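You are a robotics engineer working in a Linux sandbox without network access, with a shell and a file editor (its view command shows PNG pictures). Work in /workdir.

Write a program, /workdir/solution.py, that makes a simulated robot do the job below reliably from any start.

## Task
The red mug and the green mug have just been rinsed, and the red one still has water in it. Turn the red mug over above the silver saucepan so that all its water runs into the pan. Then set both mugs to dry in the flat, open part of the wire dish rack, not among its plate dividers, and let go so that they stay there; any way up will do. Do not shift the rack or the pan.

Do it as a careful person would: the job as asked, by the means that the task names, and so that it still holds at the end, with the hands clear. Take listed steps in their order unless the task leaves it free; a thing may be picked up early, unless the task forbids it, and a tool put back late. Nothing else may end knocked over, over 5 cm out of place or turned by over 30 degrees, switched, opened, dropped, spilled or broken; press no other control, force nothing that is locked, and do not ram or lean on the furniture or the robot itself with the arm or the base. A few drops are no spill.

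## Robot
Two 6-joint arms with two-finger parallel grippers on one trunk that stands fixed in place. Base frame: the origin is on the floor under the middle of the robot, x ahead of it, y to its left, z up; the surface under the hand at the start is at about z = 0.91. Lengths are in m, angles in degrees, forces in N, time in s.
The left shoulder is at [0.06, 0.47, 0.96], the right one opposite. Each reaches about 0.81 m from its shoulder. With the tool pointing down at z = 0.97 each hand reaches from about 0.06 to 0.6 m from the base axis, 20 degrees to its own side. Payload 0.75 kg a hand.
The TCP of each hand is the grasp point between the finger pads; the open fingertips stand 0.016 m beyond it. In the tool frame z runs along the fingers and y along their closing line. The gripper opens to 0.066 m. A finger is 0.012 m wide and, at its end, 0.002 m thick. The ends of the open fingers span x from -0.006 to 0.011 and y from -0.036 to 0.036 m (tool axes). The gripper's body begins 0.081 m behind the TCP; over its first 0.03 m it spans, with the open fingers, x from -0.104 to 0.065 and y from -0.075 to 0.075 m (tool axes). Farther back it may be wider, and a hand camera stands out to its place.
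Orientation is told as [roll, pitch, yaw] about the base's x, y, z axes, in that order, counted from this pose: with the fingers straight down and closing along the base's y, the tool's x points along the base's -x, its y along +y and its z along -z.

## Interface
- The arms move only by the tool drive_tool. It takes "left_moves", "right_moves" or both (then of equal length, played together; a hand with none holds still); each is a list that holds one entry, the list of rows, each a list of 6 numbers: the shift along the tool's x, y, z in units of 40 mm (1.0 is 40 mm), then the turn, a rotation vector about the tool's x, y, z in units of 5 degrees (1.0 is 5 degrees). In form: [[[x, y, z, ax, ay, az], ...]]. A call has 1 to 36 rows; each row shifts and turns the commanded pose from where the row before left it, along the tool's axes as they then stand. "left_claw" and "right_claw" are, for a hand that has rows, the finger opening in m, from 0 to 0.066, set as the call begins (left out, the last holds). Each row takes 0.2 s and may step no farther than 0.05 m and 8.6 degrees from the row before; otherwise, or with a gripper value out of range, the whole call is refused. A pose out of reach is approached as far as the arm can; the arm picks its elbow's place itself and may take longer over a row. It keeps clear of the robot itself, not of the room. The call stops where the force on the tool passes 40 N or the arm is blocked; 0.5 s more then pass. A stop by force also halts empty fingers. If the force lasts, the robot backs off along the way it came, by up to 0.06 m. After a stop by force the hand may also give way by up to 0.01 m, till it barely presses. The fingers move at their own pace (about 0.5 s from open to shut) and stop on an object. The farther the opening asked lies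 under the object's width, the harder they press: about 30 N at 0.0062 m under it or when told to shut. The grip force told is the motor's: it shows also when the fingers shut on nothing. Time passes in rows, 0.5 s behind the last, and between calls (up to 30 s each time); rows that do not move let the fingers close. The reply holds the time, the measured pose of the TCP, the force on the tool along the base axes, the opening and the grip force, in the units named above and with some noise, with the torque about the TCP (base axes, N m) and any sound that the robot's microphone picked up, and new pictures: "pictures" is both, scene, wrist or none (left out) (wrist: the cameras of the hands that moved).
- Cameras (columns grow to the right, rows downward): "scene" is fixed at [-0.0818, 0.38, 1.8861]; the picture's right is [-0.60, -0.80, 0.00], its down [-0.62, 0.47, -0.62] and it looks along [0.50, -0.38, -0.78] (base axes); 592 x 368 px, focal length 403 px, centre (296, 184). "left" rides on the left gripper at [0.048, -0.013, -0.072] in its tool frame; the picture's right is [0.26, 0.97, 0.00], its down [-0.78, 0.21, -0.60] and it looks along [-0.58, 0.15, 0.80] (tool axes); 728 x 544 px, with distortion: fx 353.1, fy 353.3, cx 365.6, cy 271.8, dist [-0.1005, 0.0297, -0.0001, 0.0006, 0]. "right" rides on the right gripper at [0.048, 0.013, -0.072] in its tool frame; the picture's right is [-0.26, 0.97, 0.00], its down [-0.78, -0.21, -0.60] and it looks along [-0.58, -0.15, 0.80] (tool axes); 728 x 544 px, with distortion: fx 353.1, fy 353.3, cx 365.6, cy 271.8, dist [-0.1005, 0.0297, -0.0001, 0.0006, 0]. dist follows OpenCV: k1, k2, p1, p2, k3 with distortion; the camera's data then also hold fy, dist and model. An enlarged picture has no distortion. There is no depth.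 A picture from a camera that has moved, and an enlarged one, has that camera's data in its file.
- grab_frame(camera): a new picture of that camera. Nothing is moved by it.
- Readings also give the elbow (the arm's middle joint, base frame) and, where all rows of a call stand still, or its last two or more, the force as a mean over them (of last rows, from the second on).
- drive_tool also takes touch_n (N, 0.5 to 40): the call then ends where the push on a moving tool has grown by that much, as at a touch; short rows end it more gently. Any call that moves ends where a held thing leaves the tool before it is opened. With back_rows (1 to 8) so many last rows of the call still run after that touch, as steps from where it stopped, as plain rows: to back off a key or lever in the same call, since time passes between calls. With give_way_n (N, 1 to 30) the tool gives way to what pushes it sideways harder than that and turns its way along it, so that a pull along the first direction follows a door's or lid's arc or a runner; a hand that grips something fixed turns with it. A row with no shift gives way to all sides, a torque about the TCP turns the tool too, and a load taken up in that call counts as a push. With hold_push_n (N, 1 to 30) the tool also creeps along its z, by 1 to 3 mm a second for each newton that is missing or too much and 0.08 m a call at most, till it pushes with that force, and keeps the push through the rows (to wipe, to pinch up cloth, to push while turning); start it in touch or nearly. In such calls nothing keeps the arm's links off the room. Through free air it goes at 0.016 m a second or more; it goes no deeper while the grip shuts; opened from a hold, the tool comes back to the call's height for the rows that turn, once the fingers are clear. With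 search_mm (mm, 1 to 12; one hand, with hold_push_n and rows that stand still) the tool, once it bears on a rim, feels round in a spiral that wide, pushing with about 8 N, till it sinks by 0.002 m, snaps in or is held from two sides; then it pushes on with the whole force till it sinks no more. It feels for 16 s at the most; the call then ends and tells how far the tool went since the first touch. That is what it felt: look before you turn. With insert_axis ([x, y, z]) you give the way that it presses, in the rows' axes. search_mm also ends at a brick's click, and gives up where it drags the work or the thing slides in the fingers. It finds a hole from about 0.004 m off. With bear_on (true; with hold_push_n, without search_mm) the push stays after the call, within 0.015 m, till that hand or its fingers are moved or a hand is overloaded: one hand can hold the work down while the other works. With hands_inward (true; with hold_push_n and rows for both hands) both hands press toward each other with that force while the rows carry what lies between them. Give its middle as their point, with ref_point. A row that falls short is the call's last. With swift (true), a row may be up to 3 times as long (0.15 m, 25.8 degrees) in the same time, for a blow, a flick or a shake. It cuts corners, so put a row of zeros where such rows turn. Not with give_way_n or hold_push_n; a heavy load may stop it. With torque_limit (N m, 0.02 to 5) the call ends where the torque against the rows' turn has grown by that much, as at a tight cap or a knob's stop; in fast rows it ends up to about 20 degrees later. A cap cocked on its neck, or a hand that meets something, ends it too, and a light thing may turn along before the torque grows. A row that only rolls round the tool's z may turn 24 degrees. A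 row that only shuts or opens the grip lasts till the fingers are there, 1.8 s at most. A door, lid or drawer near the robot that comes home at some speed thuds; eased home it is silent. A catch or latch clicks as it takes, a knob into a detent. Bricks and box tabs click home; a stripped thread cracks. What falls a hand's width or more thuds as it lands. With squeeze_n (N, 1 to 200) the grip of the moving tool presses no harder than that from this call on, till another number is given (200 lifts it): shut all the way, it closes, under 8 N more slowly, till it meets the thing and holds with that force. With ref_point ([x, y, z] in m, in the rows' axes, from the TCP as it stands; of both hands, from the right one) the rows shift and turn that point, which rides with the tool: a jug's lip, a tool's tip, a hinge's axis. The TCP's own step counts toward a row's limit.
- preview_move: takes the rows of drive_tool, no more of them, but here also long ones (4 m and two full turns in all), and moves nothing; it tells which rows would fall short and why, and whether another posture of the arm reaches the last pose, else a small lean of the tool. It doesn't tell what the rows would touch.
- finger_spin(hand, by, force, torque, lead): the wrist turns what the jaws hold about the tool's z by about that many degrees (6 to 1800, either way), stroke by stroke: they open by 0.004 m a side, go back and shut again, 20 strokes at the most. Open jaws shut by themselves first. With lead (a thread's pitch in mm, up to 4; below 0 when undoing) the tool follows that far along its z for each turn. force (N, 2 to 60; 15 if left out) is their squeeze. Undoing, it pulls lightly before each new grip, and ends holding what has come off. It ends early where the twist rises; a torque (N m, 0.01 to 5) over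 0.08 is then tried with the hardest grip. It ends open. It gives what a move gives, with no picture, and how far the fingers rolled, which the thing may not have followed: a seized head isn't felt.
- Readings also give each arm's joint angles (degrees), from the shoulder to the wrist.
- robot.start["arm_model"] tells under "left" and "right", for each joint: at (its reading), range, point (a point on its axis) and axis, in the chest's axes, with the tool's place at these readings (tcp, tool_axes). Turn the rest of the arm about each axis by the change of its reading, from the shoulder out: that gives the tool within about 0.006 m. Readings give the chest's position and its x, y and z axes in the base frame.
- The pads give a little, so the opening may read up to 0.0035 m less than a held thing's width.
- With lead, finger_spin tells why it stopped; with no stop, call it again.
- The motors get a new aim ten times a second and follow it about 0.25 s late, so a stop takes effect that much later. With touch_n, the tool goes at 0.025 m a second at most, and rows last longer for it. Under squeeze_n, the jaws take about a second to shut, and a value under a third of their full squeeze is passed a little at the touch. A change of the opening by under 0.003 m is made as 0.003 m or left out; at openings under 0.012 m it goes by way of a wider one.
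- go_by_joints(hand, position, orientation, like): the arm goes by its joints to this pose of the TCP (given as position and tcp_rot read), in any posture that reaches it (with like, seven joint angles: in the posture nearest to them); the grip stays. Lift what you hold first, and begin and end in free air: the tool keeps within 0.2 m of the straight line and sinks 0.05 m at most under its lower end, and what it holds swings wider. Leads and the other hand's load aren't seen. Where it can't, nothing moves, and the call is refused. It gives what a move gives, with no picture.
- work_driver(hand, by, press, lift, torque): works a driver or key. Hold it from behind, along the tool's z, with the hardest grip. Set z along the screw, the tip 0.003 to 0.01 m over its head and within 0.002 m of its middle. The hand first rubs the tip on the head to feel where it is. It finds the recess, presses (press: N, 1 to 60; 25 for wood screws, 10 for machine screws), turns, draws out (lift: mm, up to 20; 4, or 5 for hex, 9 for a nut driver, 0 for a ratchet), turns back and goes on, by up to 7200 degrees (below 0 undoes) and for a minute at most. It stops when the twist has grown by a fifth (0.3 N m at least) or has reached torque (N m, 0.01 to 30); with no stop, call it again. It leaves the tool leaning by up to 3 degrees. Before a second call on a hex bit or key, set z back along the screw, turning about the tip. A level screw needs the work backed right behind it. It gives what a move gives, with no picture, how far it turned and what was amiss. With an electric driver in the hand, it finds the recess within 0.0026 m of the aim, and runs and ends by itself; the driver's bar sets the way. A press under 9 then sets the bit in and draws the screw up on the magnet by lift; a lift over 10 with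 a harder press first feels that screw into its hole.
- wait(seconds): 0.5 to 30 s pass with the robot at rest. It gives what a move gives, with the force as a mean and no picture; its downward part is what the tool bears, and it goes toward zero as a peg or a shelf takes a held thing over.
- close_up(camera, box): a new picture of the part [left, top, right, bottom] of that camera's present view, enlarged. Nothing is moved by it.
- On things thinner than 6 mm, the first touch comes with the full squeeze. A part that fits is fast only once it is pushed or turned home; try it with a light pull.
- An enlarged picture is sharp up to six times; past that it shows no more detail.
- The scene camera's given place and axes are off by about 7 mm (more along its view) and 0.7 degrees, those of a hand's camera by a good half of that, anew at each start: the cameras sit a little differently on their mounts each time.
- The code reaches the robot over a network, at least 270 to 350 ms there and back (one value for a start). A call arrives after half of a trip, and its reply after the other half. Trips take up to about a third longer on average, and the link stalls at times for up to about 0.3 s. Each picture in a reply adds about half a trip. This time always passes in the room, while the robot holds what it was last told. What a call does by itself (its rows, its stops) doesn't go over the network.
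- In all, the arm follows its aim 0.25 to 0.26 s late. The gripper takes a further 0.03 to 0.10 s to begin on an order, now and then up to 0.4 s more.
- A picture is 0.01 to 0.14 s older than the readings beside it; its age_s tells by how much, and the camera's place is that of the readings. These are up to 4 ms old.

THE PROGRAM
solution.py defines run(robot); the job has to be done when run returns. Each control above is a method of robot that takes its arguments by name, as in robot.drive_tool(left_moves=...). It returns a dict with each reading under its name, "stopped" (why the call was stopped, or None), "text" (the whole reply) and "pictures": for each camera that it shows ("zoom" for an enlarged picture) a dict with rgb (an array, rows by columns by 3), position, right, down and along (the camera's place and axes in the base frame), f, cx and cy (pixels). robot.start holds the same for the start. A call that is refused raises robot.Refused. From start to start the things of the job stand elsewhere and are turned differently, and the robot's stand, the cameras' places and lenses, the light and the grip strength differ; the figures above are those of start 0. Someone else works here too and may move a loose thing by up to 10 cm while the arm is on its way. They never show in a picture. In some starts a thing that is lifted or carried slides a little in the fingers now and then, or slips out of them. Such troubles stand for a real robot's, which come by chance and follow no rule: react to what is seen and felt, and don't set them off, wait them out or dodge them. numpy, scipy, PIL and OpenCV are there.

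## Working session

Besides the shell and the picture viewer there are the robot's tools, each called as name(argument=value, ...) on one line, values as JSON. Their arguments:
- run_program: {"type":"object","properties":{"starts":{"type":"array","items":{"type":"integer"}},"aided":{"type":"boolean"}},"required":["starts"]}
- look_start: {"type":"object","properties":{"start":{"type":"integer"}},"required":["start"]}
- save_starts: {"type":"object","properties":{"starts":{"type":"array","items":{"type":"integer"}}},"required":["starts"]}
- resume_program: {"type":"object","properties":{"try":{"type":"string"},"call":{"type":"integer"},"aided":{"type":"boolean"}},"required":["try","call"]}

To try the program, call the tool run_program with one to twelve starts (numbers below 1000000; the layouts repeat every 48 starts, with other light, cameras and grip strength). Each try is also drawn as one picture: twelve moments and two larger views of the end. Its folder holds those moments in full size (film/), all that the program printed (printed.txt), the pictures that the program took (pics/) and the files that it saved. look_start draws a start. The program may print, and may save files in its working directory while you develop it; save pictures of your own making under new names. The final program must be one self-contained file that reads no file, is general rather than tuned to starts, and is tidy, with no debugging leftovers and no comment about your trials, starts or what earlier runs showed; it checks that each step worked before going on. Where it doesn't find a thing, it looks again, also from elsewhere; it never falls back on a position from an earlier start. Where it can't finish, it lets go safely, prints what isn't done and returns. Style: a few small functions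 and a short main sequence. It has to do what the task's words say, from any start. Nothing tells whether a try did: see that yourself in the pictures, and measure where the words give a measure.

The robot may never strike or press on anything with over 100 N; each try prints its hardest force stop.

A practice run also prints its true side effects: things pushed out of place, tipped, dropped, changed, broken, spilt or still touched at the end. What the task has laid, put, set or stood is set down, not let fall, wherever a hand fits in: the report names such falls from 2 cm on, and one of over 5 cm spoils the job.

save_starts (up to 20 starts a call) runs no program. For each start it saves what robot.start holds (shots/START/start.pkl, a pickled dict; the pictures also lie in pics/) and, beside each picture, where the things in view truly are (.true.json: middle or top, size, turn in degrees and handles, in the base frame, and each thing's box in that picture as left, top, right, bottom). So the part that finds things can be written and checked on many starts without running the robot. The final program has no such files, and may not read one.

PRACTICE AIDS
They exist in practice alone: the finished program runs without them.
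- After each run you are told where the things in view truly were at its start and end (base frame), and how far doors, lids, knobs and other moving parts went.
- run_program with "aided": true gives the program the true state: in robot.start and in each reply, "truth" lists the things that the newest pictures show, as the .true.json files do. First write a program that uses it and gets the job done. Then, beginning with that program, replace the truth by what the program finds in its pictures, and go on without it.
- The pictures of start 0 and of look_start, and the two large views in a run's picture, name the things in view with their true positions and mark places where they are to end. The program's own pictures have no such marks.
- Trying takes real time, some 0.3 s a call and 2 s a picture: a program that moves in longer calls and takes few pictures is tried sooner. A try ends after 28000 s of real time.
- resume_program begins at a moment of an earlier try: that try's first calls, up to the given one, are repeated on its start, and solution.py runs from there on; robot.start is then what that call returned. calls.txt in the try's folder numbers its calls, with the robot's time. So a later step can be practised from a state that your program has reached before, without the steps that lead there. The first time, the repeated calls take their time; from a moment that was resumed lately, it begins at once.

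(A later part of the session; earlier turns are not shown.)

```bash
cd /workdir; ls; wc -l src/*.py dev/*.py; cat src/a_geometry.py src/b_vision.py
```

```text
dev
montage.py
old
pics
runs
shots
solution.py
src
start0
v
   116 src/a_geometry.py
   315 src/b_vision.py
   154 src/c_arm.py
   165 src/d_plan.py
   113 src/e_kitchen.py
   193 src/f_job.py
    23 dev/base.py
    45 dev/exp_grip.py
    31 dev/exp_slip.py
    46 dev/kin0.py
     5 dev/l_calls.py
    16 dev/l_edge.py
    15 dev/l_force.py
     4 dev/l_lay.py
    15 dev/l_lying.py
    17 dev/l_tip.py
    32 dev/lib.py
    16 dev/m1.py
    20 dev/m2.py
    34 dev/rk.py
    10 dev/t_coarse.py
    24 dev/t_err.py
    20 dev/t_fallplan.py
     9 dev/t_fill.py
    33 dev/t_hand.py
    21 dev/t_hand2.py
    17 dev/t_loc.py
    29 dev/t_lying.py
    19 dev/t_neg.py
    13 dev/t_pan.py
    23 dev/t_pan2.py
    16 dev/t_pan3.py
    20 dev/t_ph.py
    26 dev/t_plan.py
    12 dev/t_plan2.py
    13 dev/t_pour.py
    43 dev/t_rack.py
    39 dev/t_rack2.py
    14 dev/t_reg.py
    17 dev/t_ridge.py
    11 dev/t_rk.py
    29 dev/t_rk2.py
    13 dev/t_rk3.py
    10 dev/t_rk4.py
    11 dev/t_rk5.py
    69 dev/tail.py
    24 dev/viz.py
    15 dev/x_drop.py
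  1975 total
"""Empty the red mug into the saucepan, then stand the red and the green mug in the dish rack.

Poses are 4 x 4 matrices in the base frame; lengths are in metres and angles in degrees.
"""
from collections import namedtuple
from functools import partial

import cv2
import numpy as np
from scipy.ndimage import distance_transform_edt, map_coordinates
from scipy.spatial.transform import Rotation

RED, GREEN, PAN, RACK = "red mug", "green mug", "saucepan", "dish rack"
COUNTER = 0.91
MUG_R, MUG_H, MUG_WALL = 0.039, 0.095, 0.004
PAN_R, PAN_H = 0.09, 0.105
RACK_FLOOR, RACK_FLAT = 0.024, -0.08

inv, norm, random = np.linalg.inv, np.linalg.norm, np.random.default_rng(0)


class Setback(Exception):
    """A step went wrong; a new attempt may put it right."""


# ---------------------------------------------------------------- geometry

def shift(x=0.0, y=0.0, z=0.0):
    pose = np.tile(np.eye(4), np.broadcast(x, y, z).shape + (1, 1))
    pose[..., 0, 3], pose[..., 1, 3], pose[..., 2, 3] = x, y, z
    return pose


def turn(axis, angle):
    i, j = {"x": (1, 2), "y": (2, 0), "z": (0, 1)}[axis]
    angle = np.radians(angle)
    pose = np.tile(np.eye(4), np.shape(angle) + (1, 1))
    pose[..., i, i] = pose[..., j, j] = np.cos(angle)
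    pose[..., j, i], pose[..., i, j] = np.sin(angle), -np.sin(angle)
    return pose


def twist(step):
    """The pose for a shift and a rotation vector in radians."""
    pose = shift(*step.T[:3])
    pose[..., :3, :3] = Rotation.from_rotvec(step[..., 3:]).as_matrix()
    return pose


def untwist(pose):
    return np.r_[pose[:3, 3], Rotation.from_matrix(pose[:3, :3]).as_rotvec()]


def apply(pose, points):
    return np.asarray(points) @ np.swapaxes(pose[..., :3, :3], -1, -2) + pose[..., None, :3, 3]


def heading(pose):
    return np.degrees(np.arctan2(pose[..., 1, 0], pose[..., 0, 0]))


def tilt(pose):
    return np.degrees(np.arccos(np.clip(pose[..., 2, 2], -1, 1)))


def fallen(pose):
    return tilt(pose) > 45


def upright(x, y, yaw=0.0, z=COUNTER):
    return shift(x, y, z) @ turn("z", yaw)


def turned_like(pose, model):
    """The pose, turned about its z till its x points as the model's does."""
    return pose @ turn("z", heading(inv(pose) @ model))


def apart(a, b):
    """The distance between two places, seen from above."""
    return norm((a - b)[..., :2, 3], axis=-1)


def wrap(angle):
    return (angle + 180) % 360 - 180


def ring(radius, z, angles):
    angles = np.radians(angles)
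    return np.stack(np.broadcast_arrays(radius * np.cos(angles), radius * np.sin(angles), z), -1)


def segment(a, b, spacing):
    return np.linspace(a, b, int(np.linalg.norm(np.subtract(b, a)) / spacing) + 2)


def breed(cost, bounds, count):
    """Search the box `bounds` for the row of least cost by breeding the best trials."""
    low, high = np.array(bounds, float).T
    trials = random.uniform(low, high, (4 * count, len(low)))
    for spread in np.geomspace(0.2, 0.01, 12):
        best = trials[np.argsort(cost(trials))[:60]]
        trials = np.tile(best, (count // 60, 1))
        trials[60:] = np.clip(trials[60:] + spread * (high - low) * random.normal(size=trials[60:].shape), low, high)
    return best[0]


def peaks(poses, scores, count, spacing):
    """The best rated poses, each at least `spacing` from the others."""
    best = []
    for _ in range(count):
        best.append(poses[scores.argmax()])
        scores = np.where(apart(poses, best[-1]) < spacing, -1, scores)
    return best


# ---------------------------------------------------------------- pictures

class View:
    """A picture together with the camera that took it."""

    def __init__(self, picture, offset=0.0):
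        self.rgb = picture["rgb"].astype(np.float32)
        self.eye = np.add(picture["position"], offset)
        self.axes = np.array([picture["right"], picture["down"], picture["along"]])
        self.pose = np.vstack([np.c_[self.axes.T, self.eye], [0, 0, 0, 1]])
        self.focal = np.array([picture["f"], picture.get("fy", picture["f"])])
        self.middle = np.array([picture["cx"], picture["cy"]]) - 0.5
        self.dist = picture.get("dist", np.zeros(5))

    def project(self, points):
        ray = (points - self.eye) @ self.axes.T
        flat = ray[..., :2] / np.maximum(ray[..., 2:], 1e-3)
        r2 = np.minimum((flat ** 2).sum(-1, keepdims=True), 4)
        return self.middle + self.focal * flat * (1 + self.dist[0] * r2 + self.dist[1] * r2 ** 2)

    def shows(self, points):
        pixels = self.project(points)
        return ((pixels >= 0) & (pixels < self.rgb.shape[1::-1])).all(-1)

    def sample(self, image, points):
        return lookup(image, self.project(points))

    def scale(self, pose):
        """Pixels per metre at that place."""
        return self.focal[0] / norm(pose[:3, 3] - self.eye)


def lookup(image, pixels):
    return map_coordinates(image, [pixels[..., 1], pixels[..., 0]], order=1)


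def blur(image, sigma):
    return cv2.GaussianBlur(image, (0, 0), sigma)


def floor_grid(near, span, step):
    """Points around the pose `near` and at its height, rows along y and columns along x."""
    offsets = np.arange(-span, span + step / 2, step)
    return near[:3, 3] + np.stack(np.broadcast_arrays(offsets, offsets[:, None], 0.0), -1)


def fit_outline(view, respond, outline, pose, slack, reaches):
    """Move `pose` till its outline lies on the picture's features.

    outline(eye) gives points, their tangents and a point on the inner side of each, in the thing's
    frame; respond(pixels) rates the pixels of short lines across the outline; slack is how far the
    pose is expected to be off (x, y, z, then degrees about them). Returns the pose, and the numbers
    of outline points that were matched and that lie in the picture.
    """
    prior, weight = pose, 1 / np.r_[slack[:3], np.radians(slack[3:])] ** 2
    for reach in reaches:
        points, tangents, inner = outline(apply(inv(pose), view.eye)[0])
        seen = view.shows(apply(pose, points))
        points, tangents, inner = points[seen], tangents[seen], inner[seen]
        if len(points) < 10:
            return prior, 0, len(points)
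        pixels = view.project(apply(pose, points))
        along = view.project(apply(pose, points + 1e-4 * tangents)) - pixels
        across = along[:, ::-1] * [1, -1] / (norm(along, axis=1, keepdims=True) + 1e-9)
        across *= np.where(((view.project(apply(pose, inner)) - pixels) * across).sum(1) < 0, -1, 1)[:, None]
        steps = np.arange(-reach, reach + 0.1, 0.25)
        response = respond(pixels[:, None] + steps[:, None] * across[:, None], across[:, None])
        best = (response * (1 - 0.3 * (steps / reach) ** 2)).argmax(1)
        offset, strength = steps[best], np.clip(response[np.arange(len(best)), best], 0, 1)
        strength = strength * (np.abs(offset) < reach) * (strength > 0.3)
        slopes = np.stack([((view.project(apply(pose @ twist(1e-5 * axis), points)) - pixels) * across).sum(1) / 1e-5
                           for axis in np.eye(6)], 1)
        step, drift = np.zeros(6), untwist(inv(prior) @ pose)
        for width in np.geomspace(reach, max(reach / 4, 0.7), 5):
            trust = 0.1 * strength / (1 + ((offset - slopes @ step) / width) ** 2) ** 2
            step = np.linalg.solve(slopes.T * trust @ slopes + np.diag(weight), slopes.T @ (trust * offset) - weight * drift)
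        pose = pose @ twist(step)
    return pose, int(((strength > 0) & (np.abs(offset - slopes @ step) < 1.5)).sum()), len(points)


def onto_plane(view, pose, height, level):
    """Slide a pose along the line of sight till it rests on `level`; `height` is its best seen height."""
    ray = apply(pose, [0, 0, height])[0] - view.eye
    x, y, z = view.eye + ray * (level + (MUG_R if fallen(pose) else height) - view.eye[2]) / ray[2]
    if not fallen(pose):
        return upright(x, y, heading(pose), level)
    axis = upright(x, y, heading(pose @ turn("y", -90)), z) @ turn("y", 90) @ shift(z=-height)
    return turned_like(axis, pose)


# ---------------------------------------------------------------- mugs

HANDLE = np.array([[0.040, 0, 0.079], [0.050, 0, 0.081], [0.060, 0, 0.079], [0.068, 0, 0.072], [0.072, 0, 0.063],
                   [0.072, 0, 0.053], [0.068, 0, 0.043], [0.060, 0, 0.034], [0.050, 0, 0.028], [0.040, 0, 0.025]])
LIP_R, LIP_Z, FOOT_R, FOOT_Z = 0.0372, 0.0948, 0.038, 0.004


def glaze(view, name):
    """How much each pixel looks like the mug's outside, from 0 to 1."""
    r, g, b = np.moveaxis(blur(view.rgb, 0.7), 2, 0)
    if name == RED:
        return np.clip(((r - np.maximum(g, b)) / (r + g + 25) - 0.10) / 0.22, 0, 1)
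    return np.clip(((g - np.maximum(r, b)) / (r + g + 25) + 0.01) / 0.11, 0, 1)


def mug_outline(eye):
    facing = np.degrees(np.arctan2(eye[1], eye[0]))
    half = np.degrees(np.arccos(min(1, MUG_R / np.hypot(*eye[:2]))))
    curves = []
    for radius, z, angles, inward in (
            (LIP_R, LIP_Z, np.arange(0, 360, 4), (0.002, 0)),
            (MUG_R - 0.0003, MUG_H - 0.001, np.arange(half + 5, 355 - half, 5), (-0.002, 0)),
            (FOOT_R, FOOT_Z, np.arange(8 - half, half - 8, 5), (0, 0.005))):
        angles = angles + facing
        curves.append([ring(radius, z, angles), ring(1, 0, angles + 90), ring(radius + inward[0], z + inward[1], angles)])
    heights = np.linspace(0.01, MUG_H - 0.005, 28)
    for angle in (facing - half, facing + half) if half > 20 else ():
        curves.append([ring(MUG_R, heights, angle), ring(0, 1 + 0 * heights, angle), ring(MUG_R - 0.005, heights, angle)])
    return [np.vstack(part) for part in zip(*curves)]


def fit_mug(view, name, starts, slack, share=0.25):
    """The best fit of the mug's outline from these starts; None if less than `share` of it is found."""
    image, scale = glaze(view, name), view.scale(starts[0] @ shift(z=MUG_H))
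    reaches = [max(2.5, scale * metres) for metres in (0.008, 0.006, 0.004, 0.003, 0.002, 0.0015, 0.001, 0.001)]

    def respond(pixels, across):
        return (lookup(image, pixels + across) - lookup(image, pixels - across)) / 0.6

    fits = [fit_outline(view, respond, mug_outline, start, slack, reaches) for start in starts]
    pose, matched, total = max(fits, key=lambda fit: fit[1])
    return pose if matched > share * max(total, 120) else None


def search_mug(view, near, span, name):
    """Poses around `near`, and how much each shows a coloured wall under a pale opening."""
    image, light = glaze(view, name), view.rgb.min(2)
    grid = floor_grid(near, span, 0.005).reshape(-1, 3)
    toward = view.eye - grid
    poses = shift(*grid.T) @ turn("z", np.degrees(np.arctan2(toward[:, 1], toward[:, 0])))
    wall = np.vstack([ring(MUG_R, z, np.arange(-50, 51, 25)) for z in (0.03, 0.055, 0.075, 0.088)])
    opening = ring(0.024, MUG_H, np.arange(0, 360, 45))
    beside = np.vstack([ring(MUG_R + 0.012, z, [-90, 90]) for z in (0.04, 0.065, 0.09)])
    wall, opening, beside = (apply(poses, part) for part in (wall, opening, beside))
    coloured = view.sample(image, wall).sum(1) / np.maximum(view.shows(wall).sum(1), 12)
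    pale = (np.clip(view.sample(light, opening) / 50, 0, 1) * (1 - view.sample(image, opening))).mean(1)
    return poses, coloured * pale * (1 - view.sample(image, beside).mean(1))


def search_fallen(view, near, span, name):
    """The pose on its side in which the mug's wall covers most of its colour, with the nearer end as the opening."""
    image, wall = glaze(view, name), ring(MUG_R, np.linspace(0.003, 0.092, 12)[:, None], np.arange(0, 360, 15)).reshape(-1, 3)

    def poses(trials):
        return upright(*trials.T, COUNTER + MUG_R) @ turn("y", 90) @ shift(z=-MUG_H / 2)

    def cost(trials):
        sight = apply(inv(poses(trials)), [view.eye]) - wall
        facing = np.maximum((sight * wall)[..., :2].sum(-1) / norm(sight, axis=-1), 0)
        return (facing * (0.5 - view.sample(image, apply(poses(trials), wall)))).sum(-1)

    toward = np.degrees(np.arctan2(*(view.eye - near[:3, 3])[1::-1]))
    return poses(breed(cost, [(at - span, at + span) for at in near[:2, 3]] + [(toward - 90, toward + 90)], 300))


def aim_handle(view, name, pose, known):
    """Turn a mug's pose about its axis so that x points to the handle; in doubt, as in `known`. Returns the match too."""
    image, lit = glaze(view, name), (view.rgb.max(2) > 45).astype(np.float32)
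    yaws = np.arange(0, 360, 2.0)
    bar = np.vstack([segment(a, b, 0.004) + [0, side, 0] for a, b in zip(HANDLE, HANDLE[1:]) for side in (-0.004, 0.004)])
    points = apply(turn("z", yaws), bar)
    sight = apply(inv(pose), view.eye)[0] - points
    line = points + np.arange(-0.12, 0.12, 0.005)[:, None, None, None] * sight / norm(sight, axis=-1, keepdims=True)
    free = ((norm(line[..., :2], axis=-1) > MUG_R + 0.002) | (np.abs(line[..., 2] - MUG_H / 2) > MUG_H / 2 + 0.002)).all(0)
    points = apply(pose, points.reshape(-1, 3)).reshape(points.shape)
    coloured = view.sample(image, points)
    score = ((coloured - 0.4 * np.maximum(coloured, view.sample(lit, points))) * free).mean(1)
    score = np.convolve(np.r_[score[-2:], score, score[:2]], np.ones(5) / 5, "valid")
    poses = pose @ turn("z", yaws)
    score += 0.01 * (poses * known)[:, :3, :3].sum((1, 2))
    return poses[score.argmax()], score.max()


def locate_mug(view, near, span, name):
    """The mug's pose, standing or fallen, with x toward its handle; None if it isn't there."""
    starts = peaks(*search_mug(view, near, span, name), 4, 0.02) + [near, search_fallen(view, near, span, name)]
    pose = fit_mug(view, name, starts, [0.02, 0.02, 0.02, 3, 3, 0.01])
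    if pose is None:
        return None
    ways = [pose, pose @ shift(z=MUG_H) @ turn("x", 180)] if fallen(pose) else [pose]
    return max((aim_handle(view, name, way, near) for way in ways), key=lambda aimed: aimed[1])[0]


# ---------------------------------------------------------------- saucepan

PAN_HANDLE = segment([0.10, 0, 0.098], [0.25, 0, 0.128], 0.01)


def edge_field(view, near):
    """The cosine and sine of twice the gradient's direction; 0 where there is no clear edge."""
    sigma = max(0.6, 0.001 * view.scale(near))
    gy, gx = np.gradient(blur(np.log(view.rgb.mean(2) + 15), sigma) * sigma / 0.02)
    cosine, sine, energy = (blur(part, max(0.6, 0.002 * view.scale(near))) for part in (gx ** 2 - gy ** 2, 2 * gx * gy, gx ** 2 + gy ** 2))
    return cosine / (1 + energy), sine / (1 + energy)


def edge_match(view, field, points, tangents):
    """From 1 where the picture has an edge along the tangent to -1 where it has one across it."""
    pixels = view.project(points)
    along = view.project(points + 1e-3 * tangents) - pixels
    twice = 2 * np.arctan2(along[..., 1], along[..., 0])
    return -lookup(field[0], pixels) * np.cos(twice) - lookup(field[1], pixels) * np.sin(twice)


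def search_pan(view, near, span):
    """Poses around `near`, and how much each shows a colourless round rim of the pan's size."""
    field, angles = edge_field(view, near), np.arange(0, 360, 7.5)
    grid = floor_grid(near, span, 0.004).reshape(-1, 1, 3)
    rim = edge_match(view, field, grid + ring(PAN_R - 0.0025, PAN_H, angles), ring(1, 0, angles + 90))
    chroma = (view.rgb.max(2) - view.rgb.min(2)) / (view.rgb.max(2) + 20)
    tinted = view.sample(chroma, grid + ring(0.06, PAN_H, angles[::4])).mean(1)
    return shift(*grid[:, 0].T), rim.mean(1) - np.maximum(tinted - 0.25, 0)


def locate_pan(view, near, span):
    """The pan's pose, with x toward its handle; None if it isn't there."""
    poses, scores = search_pan(view, near, span)
    poses = poses[scores.argmax()] @ turn("z", np.arange(0, 360, 1.0))
    bar = np.vstack([PAN_HANDLE + [0, y, 0] for y in np.linspace(-0.009, 0.009, 7)])
    match = edge_match(view, edge_field(view, near), apply(poses, bar), poses[:, None, :3, 0])
    return poses[match.mean(1).argmax()] if scores.max() > 0.58 else None


# ---------------------------------------------------------------- dish rack
# Its frame: x along the long side, y from the flat part toward the plate dividers.

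def rack_wires():
    wires = []
    for x, y, z in ((0.206, 0.1565, 0.122), (0.204, 0.1555, 0.0735), (0.200, 0.151, 0.022)):
        wires += [([0.025 - x, s * y, z], [x - 0.025, s * y, z]) for s in (-1, 1)]
        wires += [([s * x, 0.025 - y, z], [s * x, y - 0.025, z]) for s in (-1, 1)]
    wires += [([x, -0.135, 0.022], [x, 0.135, 0.022]) for x in (*np.linspace(-0.1735, 0.0945, 10), 0.144, 0.1735)]
    wires += [([-0.19, y, 0.0195], [0.19, y, 0.0195]) for y in (-0.0875, -0.003, 0.0995)]
    wires += [([x, 0.012, 0.097], [x, 0.088, 0.097]) for x in np.linspace(-0.167, 0.101, 10)]
    return np.array(wires)


def wire_points(spacing):
    runs = [segment(a, b, spacing) for a, b in rack_wires()]
    return np.vstack(runs), np.vstack([np.tile((run[-1] - run[0]) / norm(run[-1] - run[0]), (len(run), 1)) for run in runs])


def wire_field(view, near):
    """Thin lines that are greyer than the warm counter around them, from -1 to 1."""
    sigma = max(0.7, 0.0015 * view.scale(near))
    cool = (view.rgb[..., 2] - view.rgb[..., 0]) / (view.rgb[..., 2] + view.rgb[..., 0] + 20)
    line = blur(cool, sigma) - blur(cool, 2.5 * sigma)
    return np.tanh(line / np.sqrt(blur(line ** 2, 6 * sigma) + 0.003 ** 2))


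def search_rack(view, near, span):
    """Poses around `near`, each with the yaw at which the wires match best, and that match."""
    step, margin = 0.003, 88
    image, points = wire_field(view, near), wire_points(step)[0]
    grid = floor_grid(near, span + margin * step, step)
    layers = np.round(points[:, 2] / 0.01)
    plans = {layer: view.sample(image, grid + [0, 0, points[layers == layer, 2].mean()]) for layer in set(layers)}
    best, best_yaw = -1.0, 0.0
    for yaw in np.arange(0, 360, 1.5):
        cells = np.round(apply(turn("z", yaw), points) / step).astype(int) + margin
        score = 0
        for layer, plan in plans.items():
            stencil = np.zeros((2 * margin + 1,) * 2, np.float32)
            stencil[cells[layers == layer, 1], cells[layers == layer, 0]] = 1 / len(points)
            score = score + cv2.matchTemplate(plan, stencil, cv2.TM_CCORR)
        best, best_yaw = np.maximum(score, best), np.where(score > best, yaw, best_yaw)
    x, y, z = grid[margin:-margin, margin:-margin].reshape(-1, 3).T
    return upright(x, y, best_yaw.ravel(), z), best.ravel()


def fit_rack(view, starts):
    """The best fit from these starts, or from a wire or half a turn beside it. Returns its match and pose."""
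    image, (points, tangents) = wire_field(view, starts[0]), wire_points(0.008)
    reaches = [max(2, view.scale(starts[0]) * metres) for metres in (0.008, 0.006, 0.005, 0.004, 0.003, 0.003)]
    best = -1, None
    for _ in range(5):
        before = best[0]
        for start in starts:
            pose = fit_outline(view, lambda pixels, _: lookup(image, pixels), lambda _: (points, tangents, points),
                               start, [0.025, 0.025, 0.025, 2, 2, 2], reaches)[0]
            wires = apply(pose, points)
            match = view.sample(image, wires).sum() / max(view.shows(wires).sum(), 0.6 * len(points))
            best = (match, pose) if match > best[0] else best
        if best[0] < before + 0.01:
            break
        starts = [*best[1] @ shift([-0.06, -0.03, 0, 0.03, 0.06]), *best[1] @ turn("z", 180) @ shift([0, 0.012])]
    return best


def locate_rack(view, near, span):
    """The rack's pose; None if it isn't there."""
    match, pose = fit_rack(view, peaks(*search_rack(view, near, span), 8, 0.012))
    return pose if match > 0.48 else None


def track_rack(view, rack):
    """Where a hand's camera, which may point several degrees beside its readings, sees the rack; None if nowhere."""
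    image, points = blur(wire_field(view, rack), 1.5), wire_points(0.02)[0]

    def poses(steps):
        return shift(*view.eye) @ twist(steps) @ shift(*-view.eye) @ rack

    step = breed(lambda steps: -view.sample(image, apply(poses(steps), points)).mean(1), [(-0.035, 0.035)] * 3 + [(-0.11, 0.11)] * 3, 1800)
    match, pose = fit_rack(view, [poses(step)])
    return pose if match > 0.42 else None
```

```bash
cd /workdir; cat src/c_arm.py src/d_plan.py
```

```text
# ---------------------------------------------------------------- arms
# Joints: base yaw, upper arm and forearm from the vertical, forearm roll, wrist bend, tool roll.
# Moving things are sets of balls (x, y, z, radius).

UPPER_ARM, FOREARM, HAND = 0.3059, 0.300, 0.1997
DOWN = turn("y", 180)
ROW_UNITS = np.repeat([0.04, np.radians(5)], 3)
CARRY_HEIGHT = 0.155
HAND_BALLS = np.array(
    [(0, side * y, z, r) for side in (-1, 1)
     for y, z, r in ((0.019, 0.009, 0.008), (0.022, -0.01, 0.013), (0.027, -0.033, 0.02), (0.03, -0.058, 0.027))]
    + [(0.005, y, -0.089, 0.028) for y in (-0.058, -0.02, 0.02, 0.058)]
    + [(0.054, -0.015, -0.085, 0.018), (0.054, 0.015, -0.085, 0.018), (-0.065, 0, -0.12, 0.03), (-0.095, 0, -0.12, 0.032),
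       (0, 0, -0.14, 0.04), (0, 0, -0.2, 0.045)])
MUG_BALLS = np.array([(*point, 0.004) for z in (0.004, MUG_H - 0.004) for point in ring(0.035, z, np.arange(0, 360, 30))]
                     + [(0, 0, z, MUG_R) for z in (0.039, 0.056)] + [(*point, 0.007) for point in HANDLE[1:-1:2]])


def headroom(poses, balls):
    """The height of the lowest ball over the counter."""
    return (apply(poses, balls[:, :3])[..., 2] - balls[:, 3]).min(-1) - COUNTER


def forward(shoulder, joints):
    yaw, upper, fore, roll, bend, spin = np.moveaxis(joints, -1, 0)
    elbow = shift(*shoulder) @ turn("z", yaw) @ turn("y", upper) @ shift(z=UPPER_ARM) @ turn("y", fore - upper)
    return elbow @ shift(z=FOREARM) @ turn("z", roll) @ turn("y", bend) @ turn("z", spin) @ shift(z=HAND)


def inverse(shoulder, tool):
    """Joints for tool poses, and how far each is from the nearest limit (below 0: out of reach)."""
    x, y, z = np.moveaxis(tool[..., :3, 3] - HAND * tool[..., :3, 2] - shoulder, -1, 0)
    out, far = np.hypot(x, y), np.sqrt(x * x + y * y + z * z)

    def corner(a, b, opposite):
        return np.degrees(np.arccos(np.clip((a * a + b * b - opposite ** 2) / (2 * a * b), -1, 1)))

    yaw = np.degrees(np.arctan2(y, x))
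    upper = np.degrees(np.arctan2(out, z)) - corner(UPPER_ARM, far, FOREARM)
    elbow = 180 - corner(UPPER_ARM, FOREARM, far)
    wrist = turn("y", -upper - elbow) @ turn("z", -yaw) @ tool
    roll = np.degrees(np.arctan2(wrist[..., 1, 2], wrist[..., 0, 2]))
    spin = np.degrees(np.arctan2(wrist[..., 2, 1], -wrist[..., 2, 0]))
    bend = tilt(wrist)
    short = 300 * np.maximum(far - UPPER_ARM - FOREARM, 0)
    room = np.min([110 - np.abs(yaw), upper + 35, 78 - upper, (elbow - 10 - short) / 2, 140 - elbow,
                   172 - np.abs(roll), 172 - np.abs(spin), bend - 10, 124 - bend], 0)
    return np.stack([yaw, upper, upper + elbow, roll, bend, spin], -1), room


def between(a, b, metres, degrees):
    """Poses from a (left out) straight to b, in steps no longer than these."""
    step = untwist(inv(a) @ b)
    count = max(1, int(np.ceil(max(norm(step[:3]) / metres, np.degrees(norm(step[3:])) / degrees))))
    return [a @ twist(step * (i + 1) / count) for i in range(count)]


class Arm:
    """`goal` is where the tool should be, `aim` what the soft joints are told for that, `tool` where it is.

    `load` names the mug in the hand, and `grasp` the tool's pose in that mug's frame.
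    """

    def __init__(self, robot, side):
        self.robot, self.side, self.load, self.grasp = robot, side, None, None
        self.offset, self.bias = np.zeros(3), np.zeros(6)
        self.shoulder = np.add(robot.start["arm_model"][side]["point"][1], robot.start["chest position"])
        self.read(robot.start)
        self.goal = self.aim = self.tool
        self.mount = inv(self.tool) @ View(robot.start["pictures"][side]).pose
        self.aside = self.joints(self.tool) + [np.copysign(80, self.shoulder[1]), 0, 0, 0, 0, 0]

    def read(self, reply):
        self.reply, self.width = reply, reply[self.side + "_gripper_width"]
        roll, pitch, yaw = reply[self.side + "_tcp_rot"]
        place = shift(*reply[self.side + "_position"] + self.offset)
        self.tool = place @ turn("z", yaw) @ turn("y", pitch) @ turn("x", roll) @ DOWN

    def correct(self, error):
        """Shift all that the arm knows of its own place."""
        self.offset, self.shoulder = self.offset + error, self.shoulder + error
        self.goal, self.aim, self.tool = shift(*error) @ [self.goal, self.aim, self.tool]

    def joints(self, poses):
        return inverse(self.shoulder, np.asarray(poses))[0]

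    def onward(self, poses):
        """The rest of a path, after the pose nearest to the tool."""
        nearest = norm((poses - self.tool) * [HAND, HAND, HAND, 1], axis=(1, 2)).argmin()
        return poses[min(nearest + 1, len(poses) - 1):]

    def drive(self, poses, metres, degrees, **options):
        """One run through the poses. Returns why it fell short, or None."""
        path = [self.aim]
        for pose in forward(self.shoulder, self.joints(poses) + self.bias):
            path += between(path[-1], pose, metres, degrees)
        rows = [(untwist(inv(a) @ b) / ROW_UNITS).tolist() for a, b in zip(path, path[1:])]
        for first in range(0, len(rows), 36):
            self.read(self.robot.drive_tool(**{self.side + "_moves": [rows[first:first + 36]]}, **options))
            self.aim = self.tool
            if self.reply["stopped"]:
                return self.reply["stopped"]
            if "out of reach" in self.reply["text"]:
                position, turned, like = (self.reply[self.side + key] for key in ("_position", "_tcp_rot", "_joint angles"))
                self.read(self.robot.go_by_joints(hand=self.side, position=position, orientation=turned, like=like))
                return "a pose is out of reach"
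        self.aim = path[-1]

    def follow(self, poses, metres=0.03, degrees=6.0, claw=None):
        """Drive through the poses. A nearly straight arm misjudges force and reach, so there it tries again."""
        for _ in range(6):
            stop = self.drive(poses, metres, degrees, **({} if claw is None else {self.side + "_claw": claw}))
            self.goal = self.tool if stop else poses[-1]
            if self.load and (self.width < 0.0015 or "left the tool" in str(stop)):
                self.load = None
                raise Setback("the mug is not in the fingers")
            if not stop:
                return
            if self.reply["stopped"] and np.diff(self.joints(self.tool))[1] > 50:
                break
            poses = self.onward(np.asarray(poses))
        raise Setback(stop)

    def trim(self):
        """Learn from the tool's lag how much the joints sag."""
        self.bias = np.clip(self.bias + 0.8 * (self.joints(self.goal) - self.joints(self.tool)), -6, 6)

    def settle(self, tolerance):
        for _ in range(3):
            if norm(self.goal[:3, 3] - self.tool[:3, 3]) > tolerance:
                self.trim()
                self.follow([self.goal] * 2)

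    def swing(self, target, claw=None):
        """Go joint by joint, above everything on the counter and without swaying a held mug."""
        a, b = self.joints([self.goal, target])
        poses = forward(self.shoulder, np.linspace(a, b, int(np.abs(b - a).max() / 4) + 2))
        if self.load and not fallen(self.goal @ inv(self.grasp)):
            axes = poses[:, :3, :3] @ self.grasp[2, :3]
            for pose, axis, wanted in zip(poses, axes, np.linspace(axes[0], axes[-1], len(axes))):
                wrist = pose[:3, 3] - HAND * pose[:3, 2]
                pose[:3, :3] = Rotation.align_vectors([wanted], [axis])[0].as_matrix() @ pose[:3, :3]
                pose[:3, 3] = wrist + HAND * pose[:3, 2]
        room = np.minimum(headroom(poses, HAND_BALLS), headroom(poses @ inv(self.grasp), MUG_BALLS) if self.load else 1)
        self.follow([*shift(z=np.maximum(CARRY_HEIGHT - room, 0)) @ poses, target], claw=claw)

    def park(self):
        if not self.load and np.abs(self.joints(self.goal) - self.aside).max() > 5:
            self.swing(forward(self.shoulder, self.aside))

    def look(self):
        return View(self.robot.grab_frame(camera=self.side)["pictures"][self.side], self.offset)


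# ---------------------------------------------------------------- planning
# A plan is rated by its margins (0 is the limit, 1 is comfortable) and a cost. Standing things are solid under their top.

CELL, CORNER = 0.005, np.array([0.1, -0.6, COUNTER])


def top_surface(name):
    if name == RACK:
        dividers = np.vstack([segment([-0.167, y, 0.099], [0.101, y, 0.099], 0.003) for y in np.arange(-0.003, 0.1, 0.003)])
        return np.vstack([dividers, wire_points(0.003)[0] + [0, 0, 0.002]])
    radius, height, handle = (PAN_R, PAN_H, PAN_HANDLE) if name == PAN else (MUG_R, MUG_H, HANDLE)
    profile = np.vstack([segment([0, 0, height], [radius, 0, height], 0.003), segment([radius, 0, height], [radius, 0, 0], 0.003)])
    body = apply(turn("z", np.arange(0, 360, 2)), profile).reshape(-1, 3)
    bar = [segment(a, b, 0.003) + [0.004, y, 0.005] for a, b in zip(handle, handle[1:]) for y in np.linspace(-0.008, 0.008, 5)]
    return np.vstack([body, *bar])


def distance_field(places, but):
    """The distance to the nearest thing but one, on a grid over the counter; below 0 inside them."""
    top = np.zeros((190, 240))
    for name in places.keys() - {but}:
        points = apply(places[name], top_surface(name)) - CORNER
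        points = points[points[:, 2] > RACK_FLOOR + 0.01]
        cells = np.clip(np.round(points[:, :2] / CELL).astype(int), 0, np.array(top.shape) - 1)
        np.maximum.at(top, tuple(cells.T), points[:, 2])
    solid = np.arange(50) * CELL < top[..., None]
    return (distance_transform_edt(~solid) - distance_transform_edt(solid)) * CELL


def gap(field, poses, balls):
    cells = np.moveaxis((apply(poses, balls[:, :3]) - CORNER) / CELL, -1, 0)
    return (map_coordinates(field, cells, order=1, mode="nearest") - balls[:, 3]).min(-1)


def optimise(rate, bounds, count, needed=0.0):
    """The best parameters within `bounds`; None if they don't keep the `needed` margin."""
    def judge(trials):
        margins, cost = rate(*trials.T[..., None])
        least = np.stack([margin.min(1) for margin in margins], 1)
        return np.where(least > 0, np.exp(-2 * np.abs(least)), 3 - 8 * least).sum(1) + cost[:, 0], least

    best = breed(lambda trials: judge(trials)[0], bounds, count)
    return best if judge(best[None])[1].min() > needed else None


def reach_margins(arm, tools):
    joints, room = inverse(arm.shoulder, tools)
    return [room / 10, (60 - np.abs(np.diff(joints, axis=-2)).max(-1)) / 20]


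def bearing(arm, pose):
    return np.degrees(np.arctan2(pose[..., 1, 3] - arm.shoulder[1], pose[..., 0, 3] - arm.shoulder[0]))


def plan_look(arm, target, distance, aside):
    """A tool pose whose camera sees the target from above, clear of the fingers."""
    def pose(azimuth, slant, far):
        sight = shift(*target[:3, 3] + [0, 0, 0.055]) @ turn("z", bearing(arm, target) + azimuth) @ turn("y", -slant)
        return sight @ shift(z=far * distance) @ turn("y", -14) @ DOWN @ turn("z", 90) @ inv(arm.mount)

    def rate(azimuth, slant, far):
        tools = pose(azimuth, slant, far)
        margins = [inverse(arm.shoulder, tools)[1] / 10, (headroom(tools, HAND_BALLS) - CARRY_HEIGHT) / 0.02]
        return margins, ((azimuth - aside) / 30) ** 2 + ((slant - 25) / 40) ** 2 + 4 * (far - 1) ** 2

    best = optimise(rate, [(-50, 50), (15, 75), (0.8, 3)], 300)
    if best is None:
        raise Setback(f"the {arm.side} hand gets no view of that place")
    return pose(*best)


def pinch(azimuth, side, lean):
    """The tool in a mug's frame, pinching the wall at the rim and leaning along it."""
    tip = shift(0.0002 * lean, np.sign(side) * 0.036, MUG_H - 0.028 + 0.00026 * np.abs(lean))
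    return turn("z", azimuth) @ tip @ turn("y", -lean) @ DOWN @ shift(-0.0025, 0, -0.016)


def way_in(mug, grasp):
    """Tool poses from a distance at which the camera sees the whole rim down to the pinch."""
    return mug @ shift(z=[0.03, 0.024, 0.008, 0]) @ grasp @ shift(z=[-0.065, -0.025, 0, 0])


def way_up(arm, spot, back, low_pitch=0.0, high_pitch=0.0):
    """Mug poses from a spot to carrying height; drawing back and pitching the mug keep far spots in reach."""
    rise = np.linspace(0, 1, 7)
    pitch = low_pitch + (high_pitch - low_pitch) * np.minimum(1.5 * rise, 1)
    height = (COUNTER + CARRY_HEIGHT - spot[..., 2, 3]) * rise + MUG_R * np.sin(np.radians(pitch))
    facing = upright(spot[..., 0, 3], spot[..., 1, 3], bearing(arm, spot), spot[..., 2, 3])
    return facing @ shift(-back * rise ** 2, 0, height) @ turn("y", -pitch) @ inv(facing) @ spot


class Putting:
    """Standing a held mug within ranges of x and y in `frame`, as near as may be to the place `wish`."""

    def __init__(self, arm, field, frame, ranges, wish):
        self.arm, self.field, self.frame, self.wish = arm, field, frame, wish
        self.bounds = [*ranges, (-170, 170), (0, 0.12), (0, 12), (0, 30)]

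    def path(self, grasp, x, y, azimuth, *way):
        spot = self.frame @ shift(x, y)
        yaw = bearing(self.arm, spot) + azimuth - heading(grasp @ DOWN)
        return way_up(self.arm, upright(spot[..., 0, 3], spot[..., 1, 3], yaw, spot[..., 2, 3]), *way)[..., ::-1, :, :]

    def rate(self, grasp, x, y, azimuth, back, low_pitch, high_pitch):
        mugs = self.path(grasp, x, y, azimuth, back, low_pitch, high_pitch)
        margins = [(gap(self.field, mugs, MUG_BALLS) - 0.006) / 0.01, (gap(self.field, mugs @ grasp, HAND_BALLS) - 0.006) / 0.015]
        cost = 3 * apart(mugs[:, -1:], self.wish) + 3 * back + low_pitch / 40 + high_pitch / 200
        return margins + reach_margins(self.arm, mugs @ grasp), cost


class Pouring:
    """Turning a held mug over, with its lowest lip away from the fingers and above the pan's middle."""
    bounds = [(-200, 200), (-150, 150), (0, 150), (-20, 60), (0, 0.15)]

    def __init__(self, arm, field, pan):
        self.arm, self.field, self.pan = arm, field, pan

    def path(self, grasp, azimuth, swerve, first_lip, last_lip, back):
        part = np.linspace(0, 1, 16)
        ahead = heading(grasp @ DOWN)
        side = np.sign((turn("z", -ahead) @ grasp)[..., 1, 3])
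        lip = ahead - side * (first_lip + (last_lip - first_lip) * part)
        short = back * np.interp(part, [0.1, 0.35, 0.55], [1, 0.2, 0])
        mugs = (upright(*self.pan[:2, 3], bearing(self.arm, self.pan)) @ shift(-short) @ turn("z", azimuth + swerve * part)
                @ shift(-0.01) @ turn("y", 145 * part) @ shift(-MUG_R, 0, -MUG_H) @ turn("z", -lip))
        floor = np.interp(part, [0, 0.3], [CARRY_HEIGHT, PAN_H + 0.04])
        return shift(z=np.maximum(floor - headroom(mugs, MUG_BALLS), CARRY_HEIGHT - headroom(mugs @ grasp, HAND_BALLS))) @ mugs

    def rate(self, grasp, *columns):
        mugs = self.path(grasp, *columns)
        rim = ring(MUG_R, MUG_H, np.arange(0, 360, 10))
        heights = apply(mugs[:, 4:12], rim)[..., 2]
        lips = rim[heights.argmin(-1)]
        fingers = (norm(lips - grasp[..., :3, 3], axis=-1) - 0.05) / 0.015
        handle = (norm(lips - HANDLE[0], axis=-1) - 0.018) / 0.012
        travel = np.abs(np.diff(self.arm.joints(mugs @ grasp), axis=1)).max(-1).sum(1, keepdims=True)
        drop = heights.min(-1).mean(1, keepdims=True) - COUNTER - PAN_H
        return reach_margins(self.arm, mugs @ grasp) + [fingers, handle], 8 * drop + travel / 400 + 2 * columns[-1]


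def plan_grasp(mug, use):
    """A pinch that also serves the use, and how to lift; best away from the counter's edge. None if there is none."""
    def grasp_for(azimuth, side, lean):
        return pinch(bearing(use.arm, mug) + azimuth - heading(mug), side, lean)

    def rate(azimuth, side, lean, back, pitch, *rest):
        grasp, mugs = grasp_for(azimuth, side, lean), way_up(use.arm, mug, back, 0, pitch)
        from_handle = np.abs(wrap(heading(grasp @ DOWN) + np.sign(side) * (90 + lean / 3))) - 35 - np.abs(lean) / 3
        mug_gap, tools = gap(use.field, mugs, MUG_BALLS), np.concatenate([way_in(mug, grasp), mugs @ grasp], 1)
        margins, cost = use.rate(grasp, *rest)
        margins += reach_margins(use.arm, tools) + [
            from_handle / 15, (np.minimum(gap(use.field, tools, HAND_BALLS), headroom(tools, HAND_BALLS)) - 0.006) / 0.015,
            (mug_gap - np.minimum(mug_gap[:, :1], 0.02) + 0.01) / 0.008]
        return margins, cost + 3 * back + pitch / 100 + (lean / 60) ** 2 - 8 * (mug @ grasp - mug)[..., 0, 3]

    best = optimise(rate, [(-170, 170), (-1, 1), (-60, 60) if fallen(mug) else (0, 35), (0, 0.12), (0, 20)] + use.bounds, 1500)
    return None if best is None else (grasp_for(*best[:3]), *best[3:5])


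def plan_path(use, needed):
    """The held mug's poses for this use, from carrying height on. None if the grasp doesn't allow it."""
    best = optimise(partial(use.rate, use.arm.grasp), use.bounds, 600, needed)
    return None if best is None else use.path(use.arm.grasp, *best)
```

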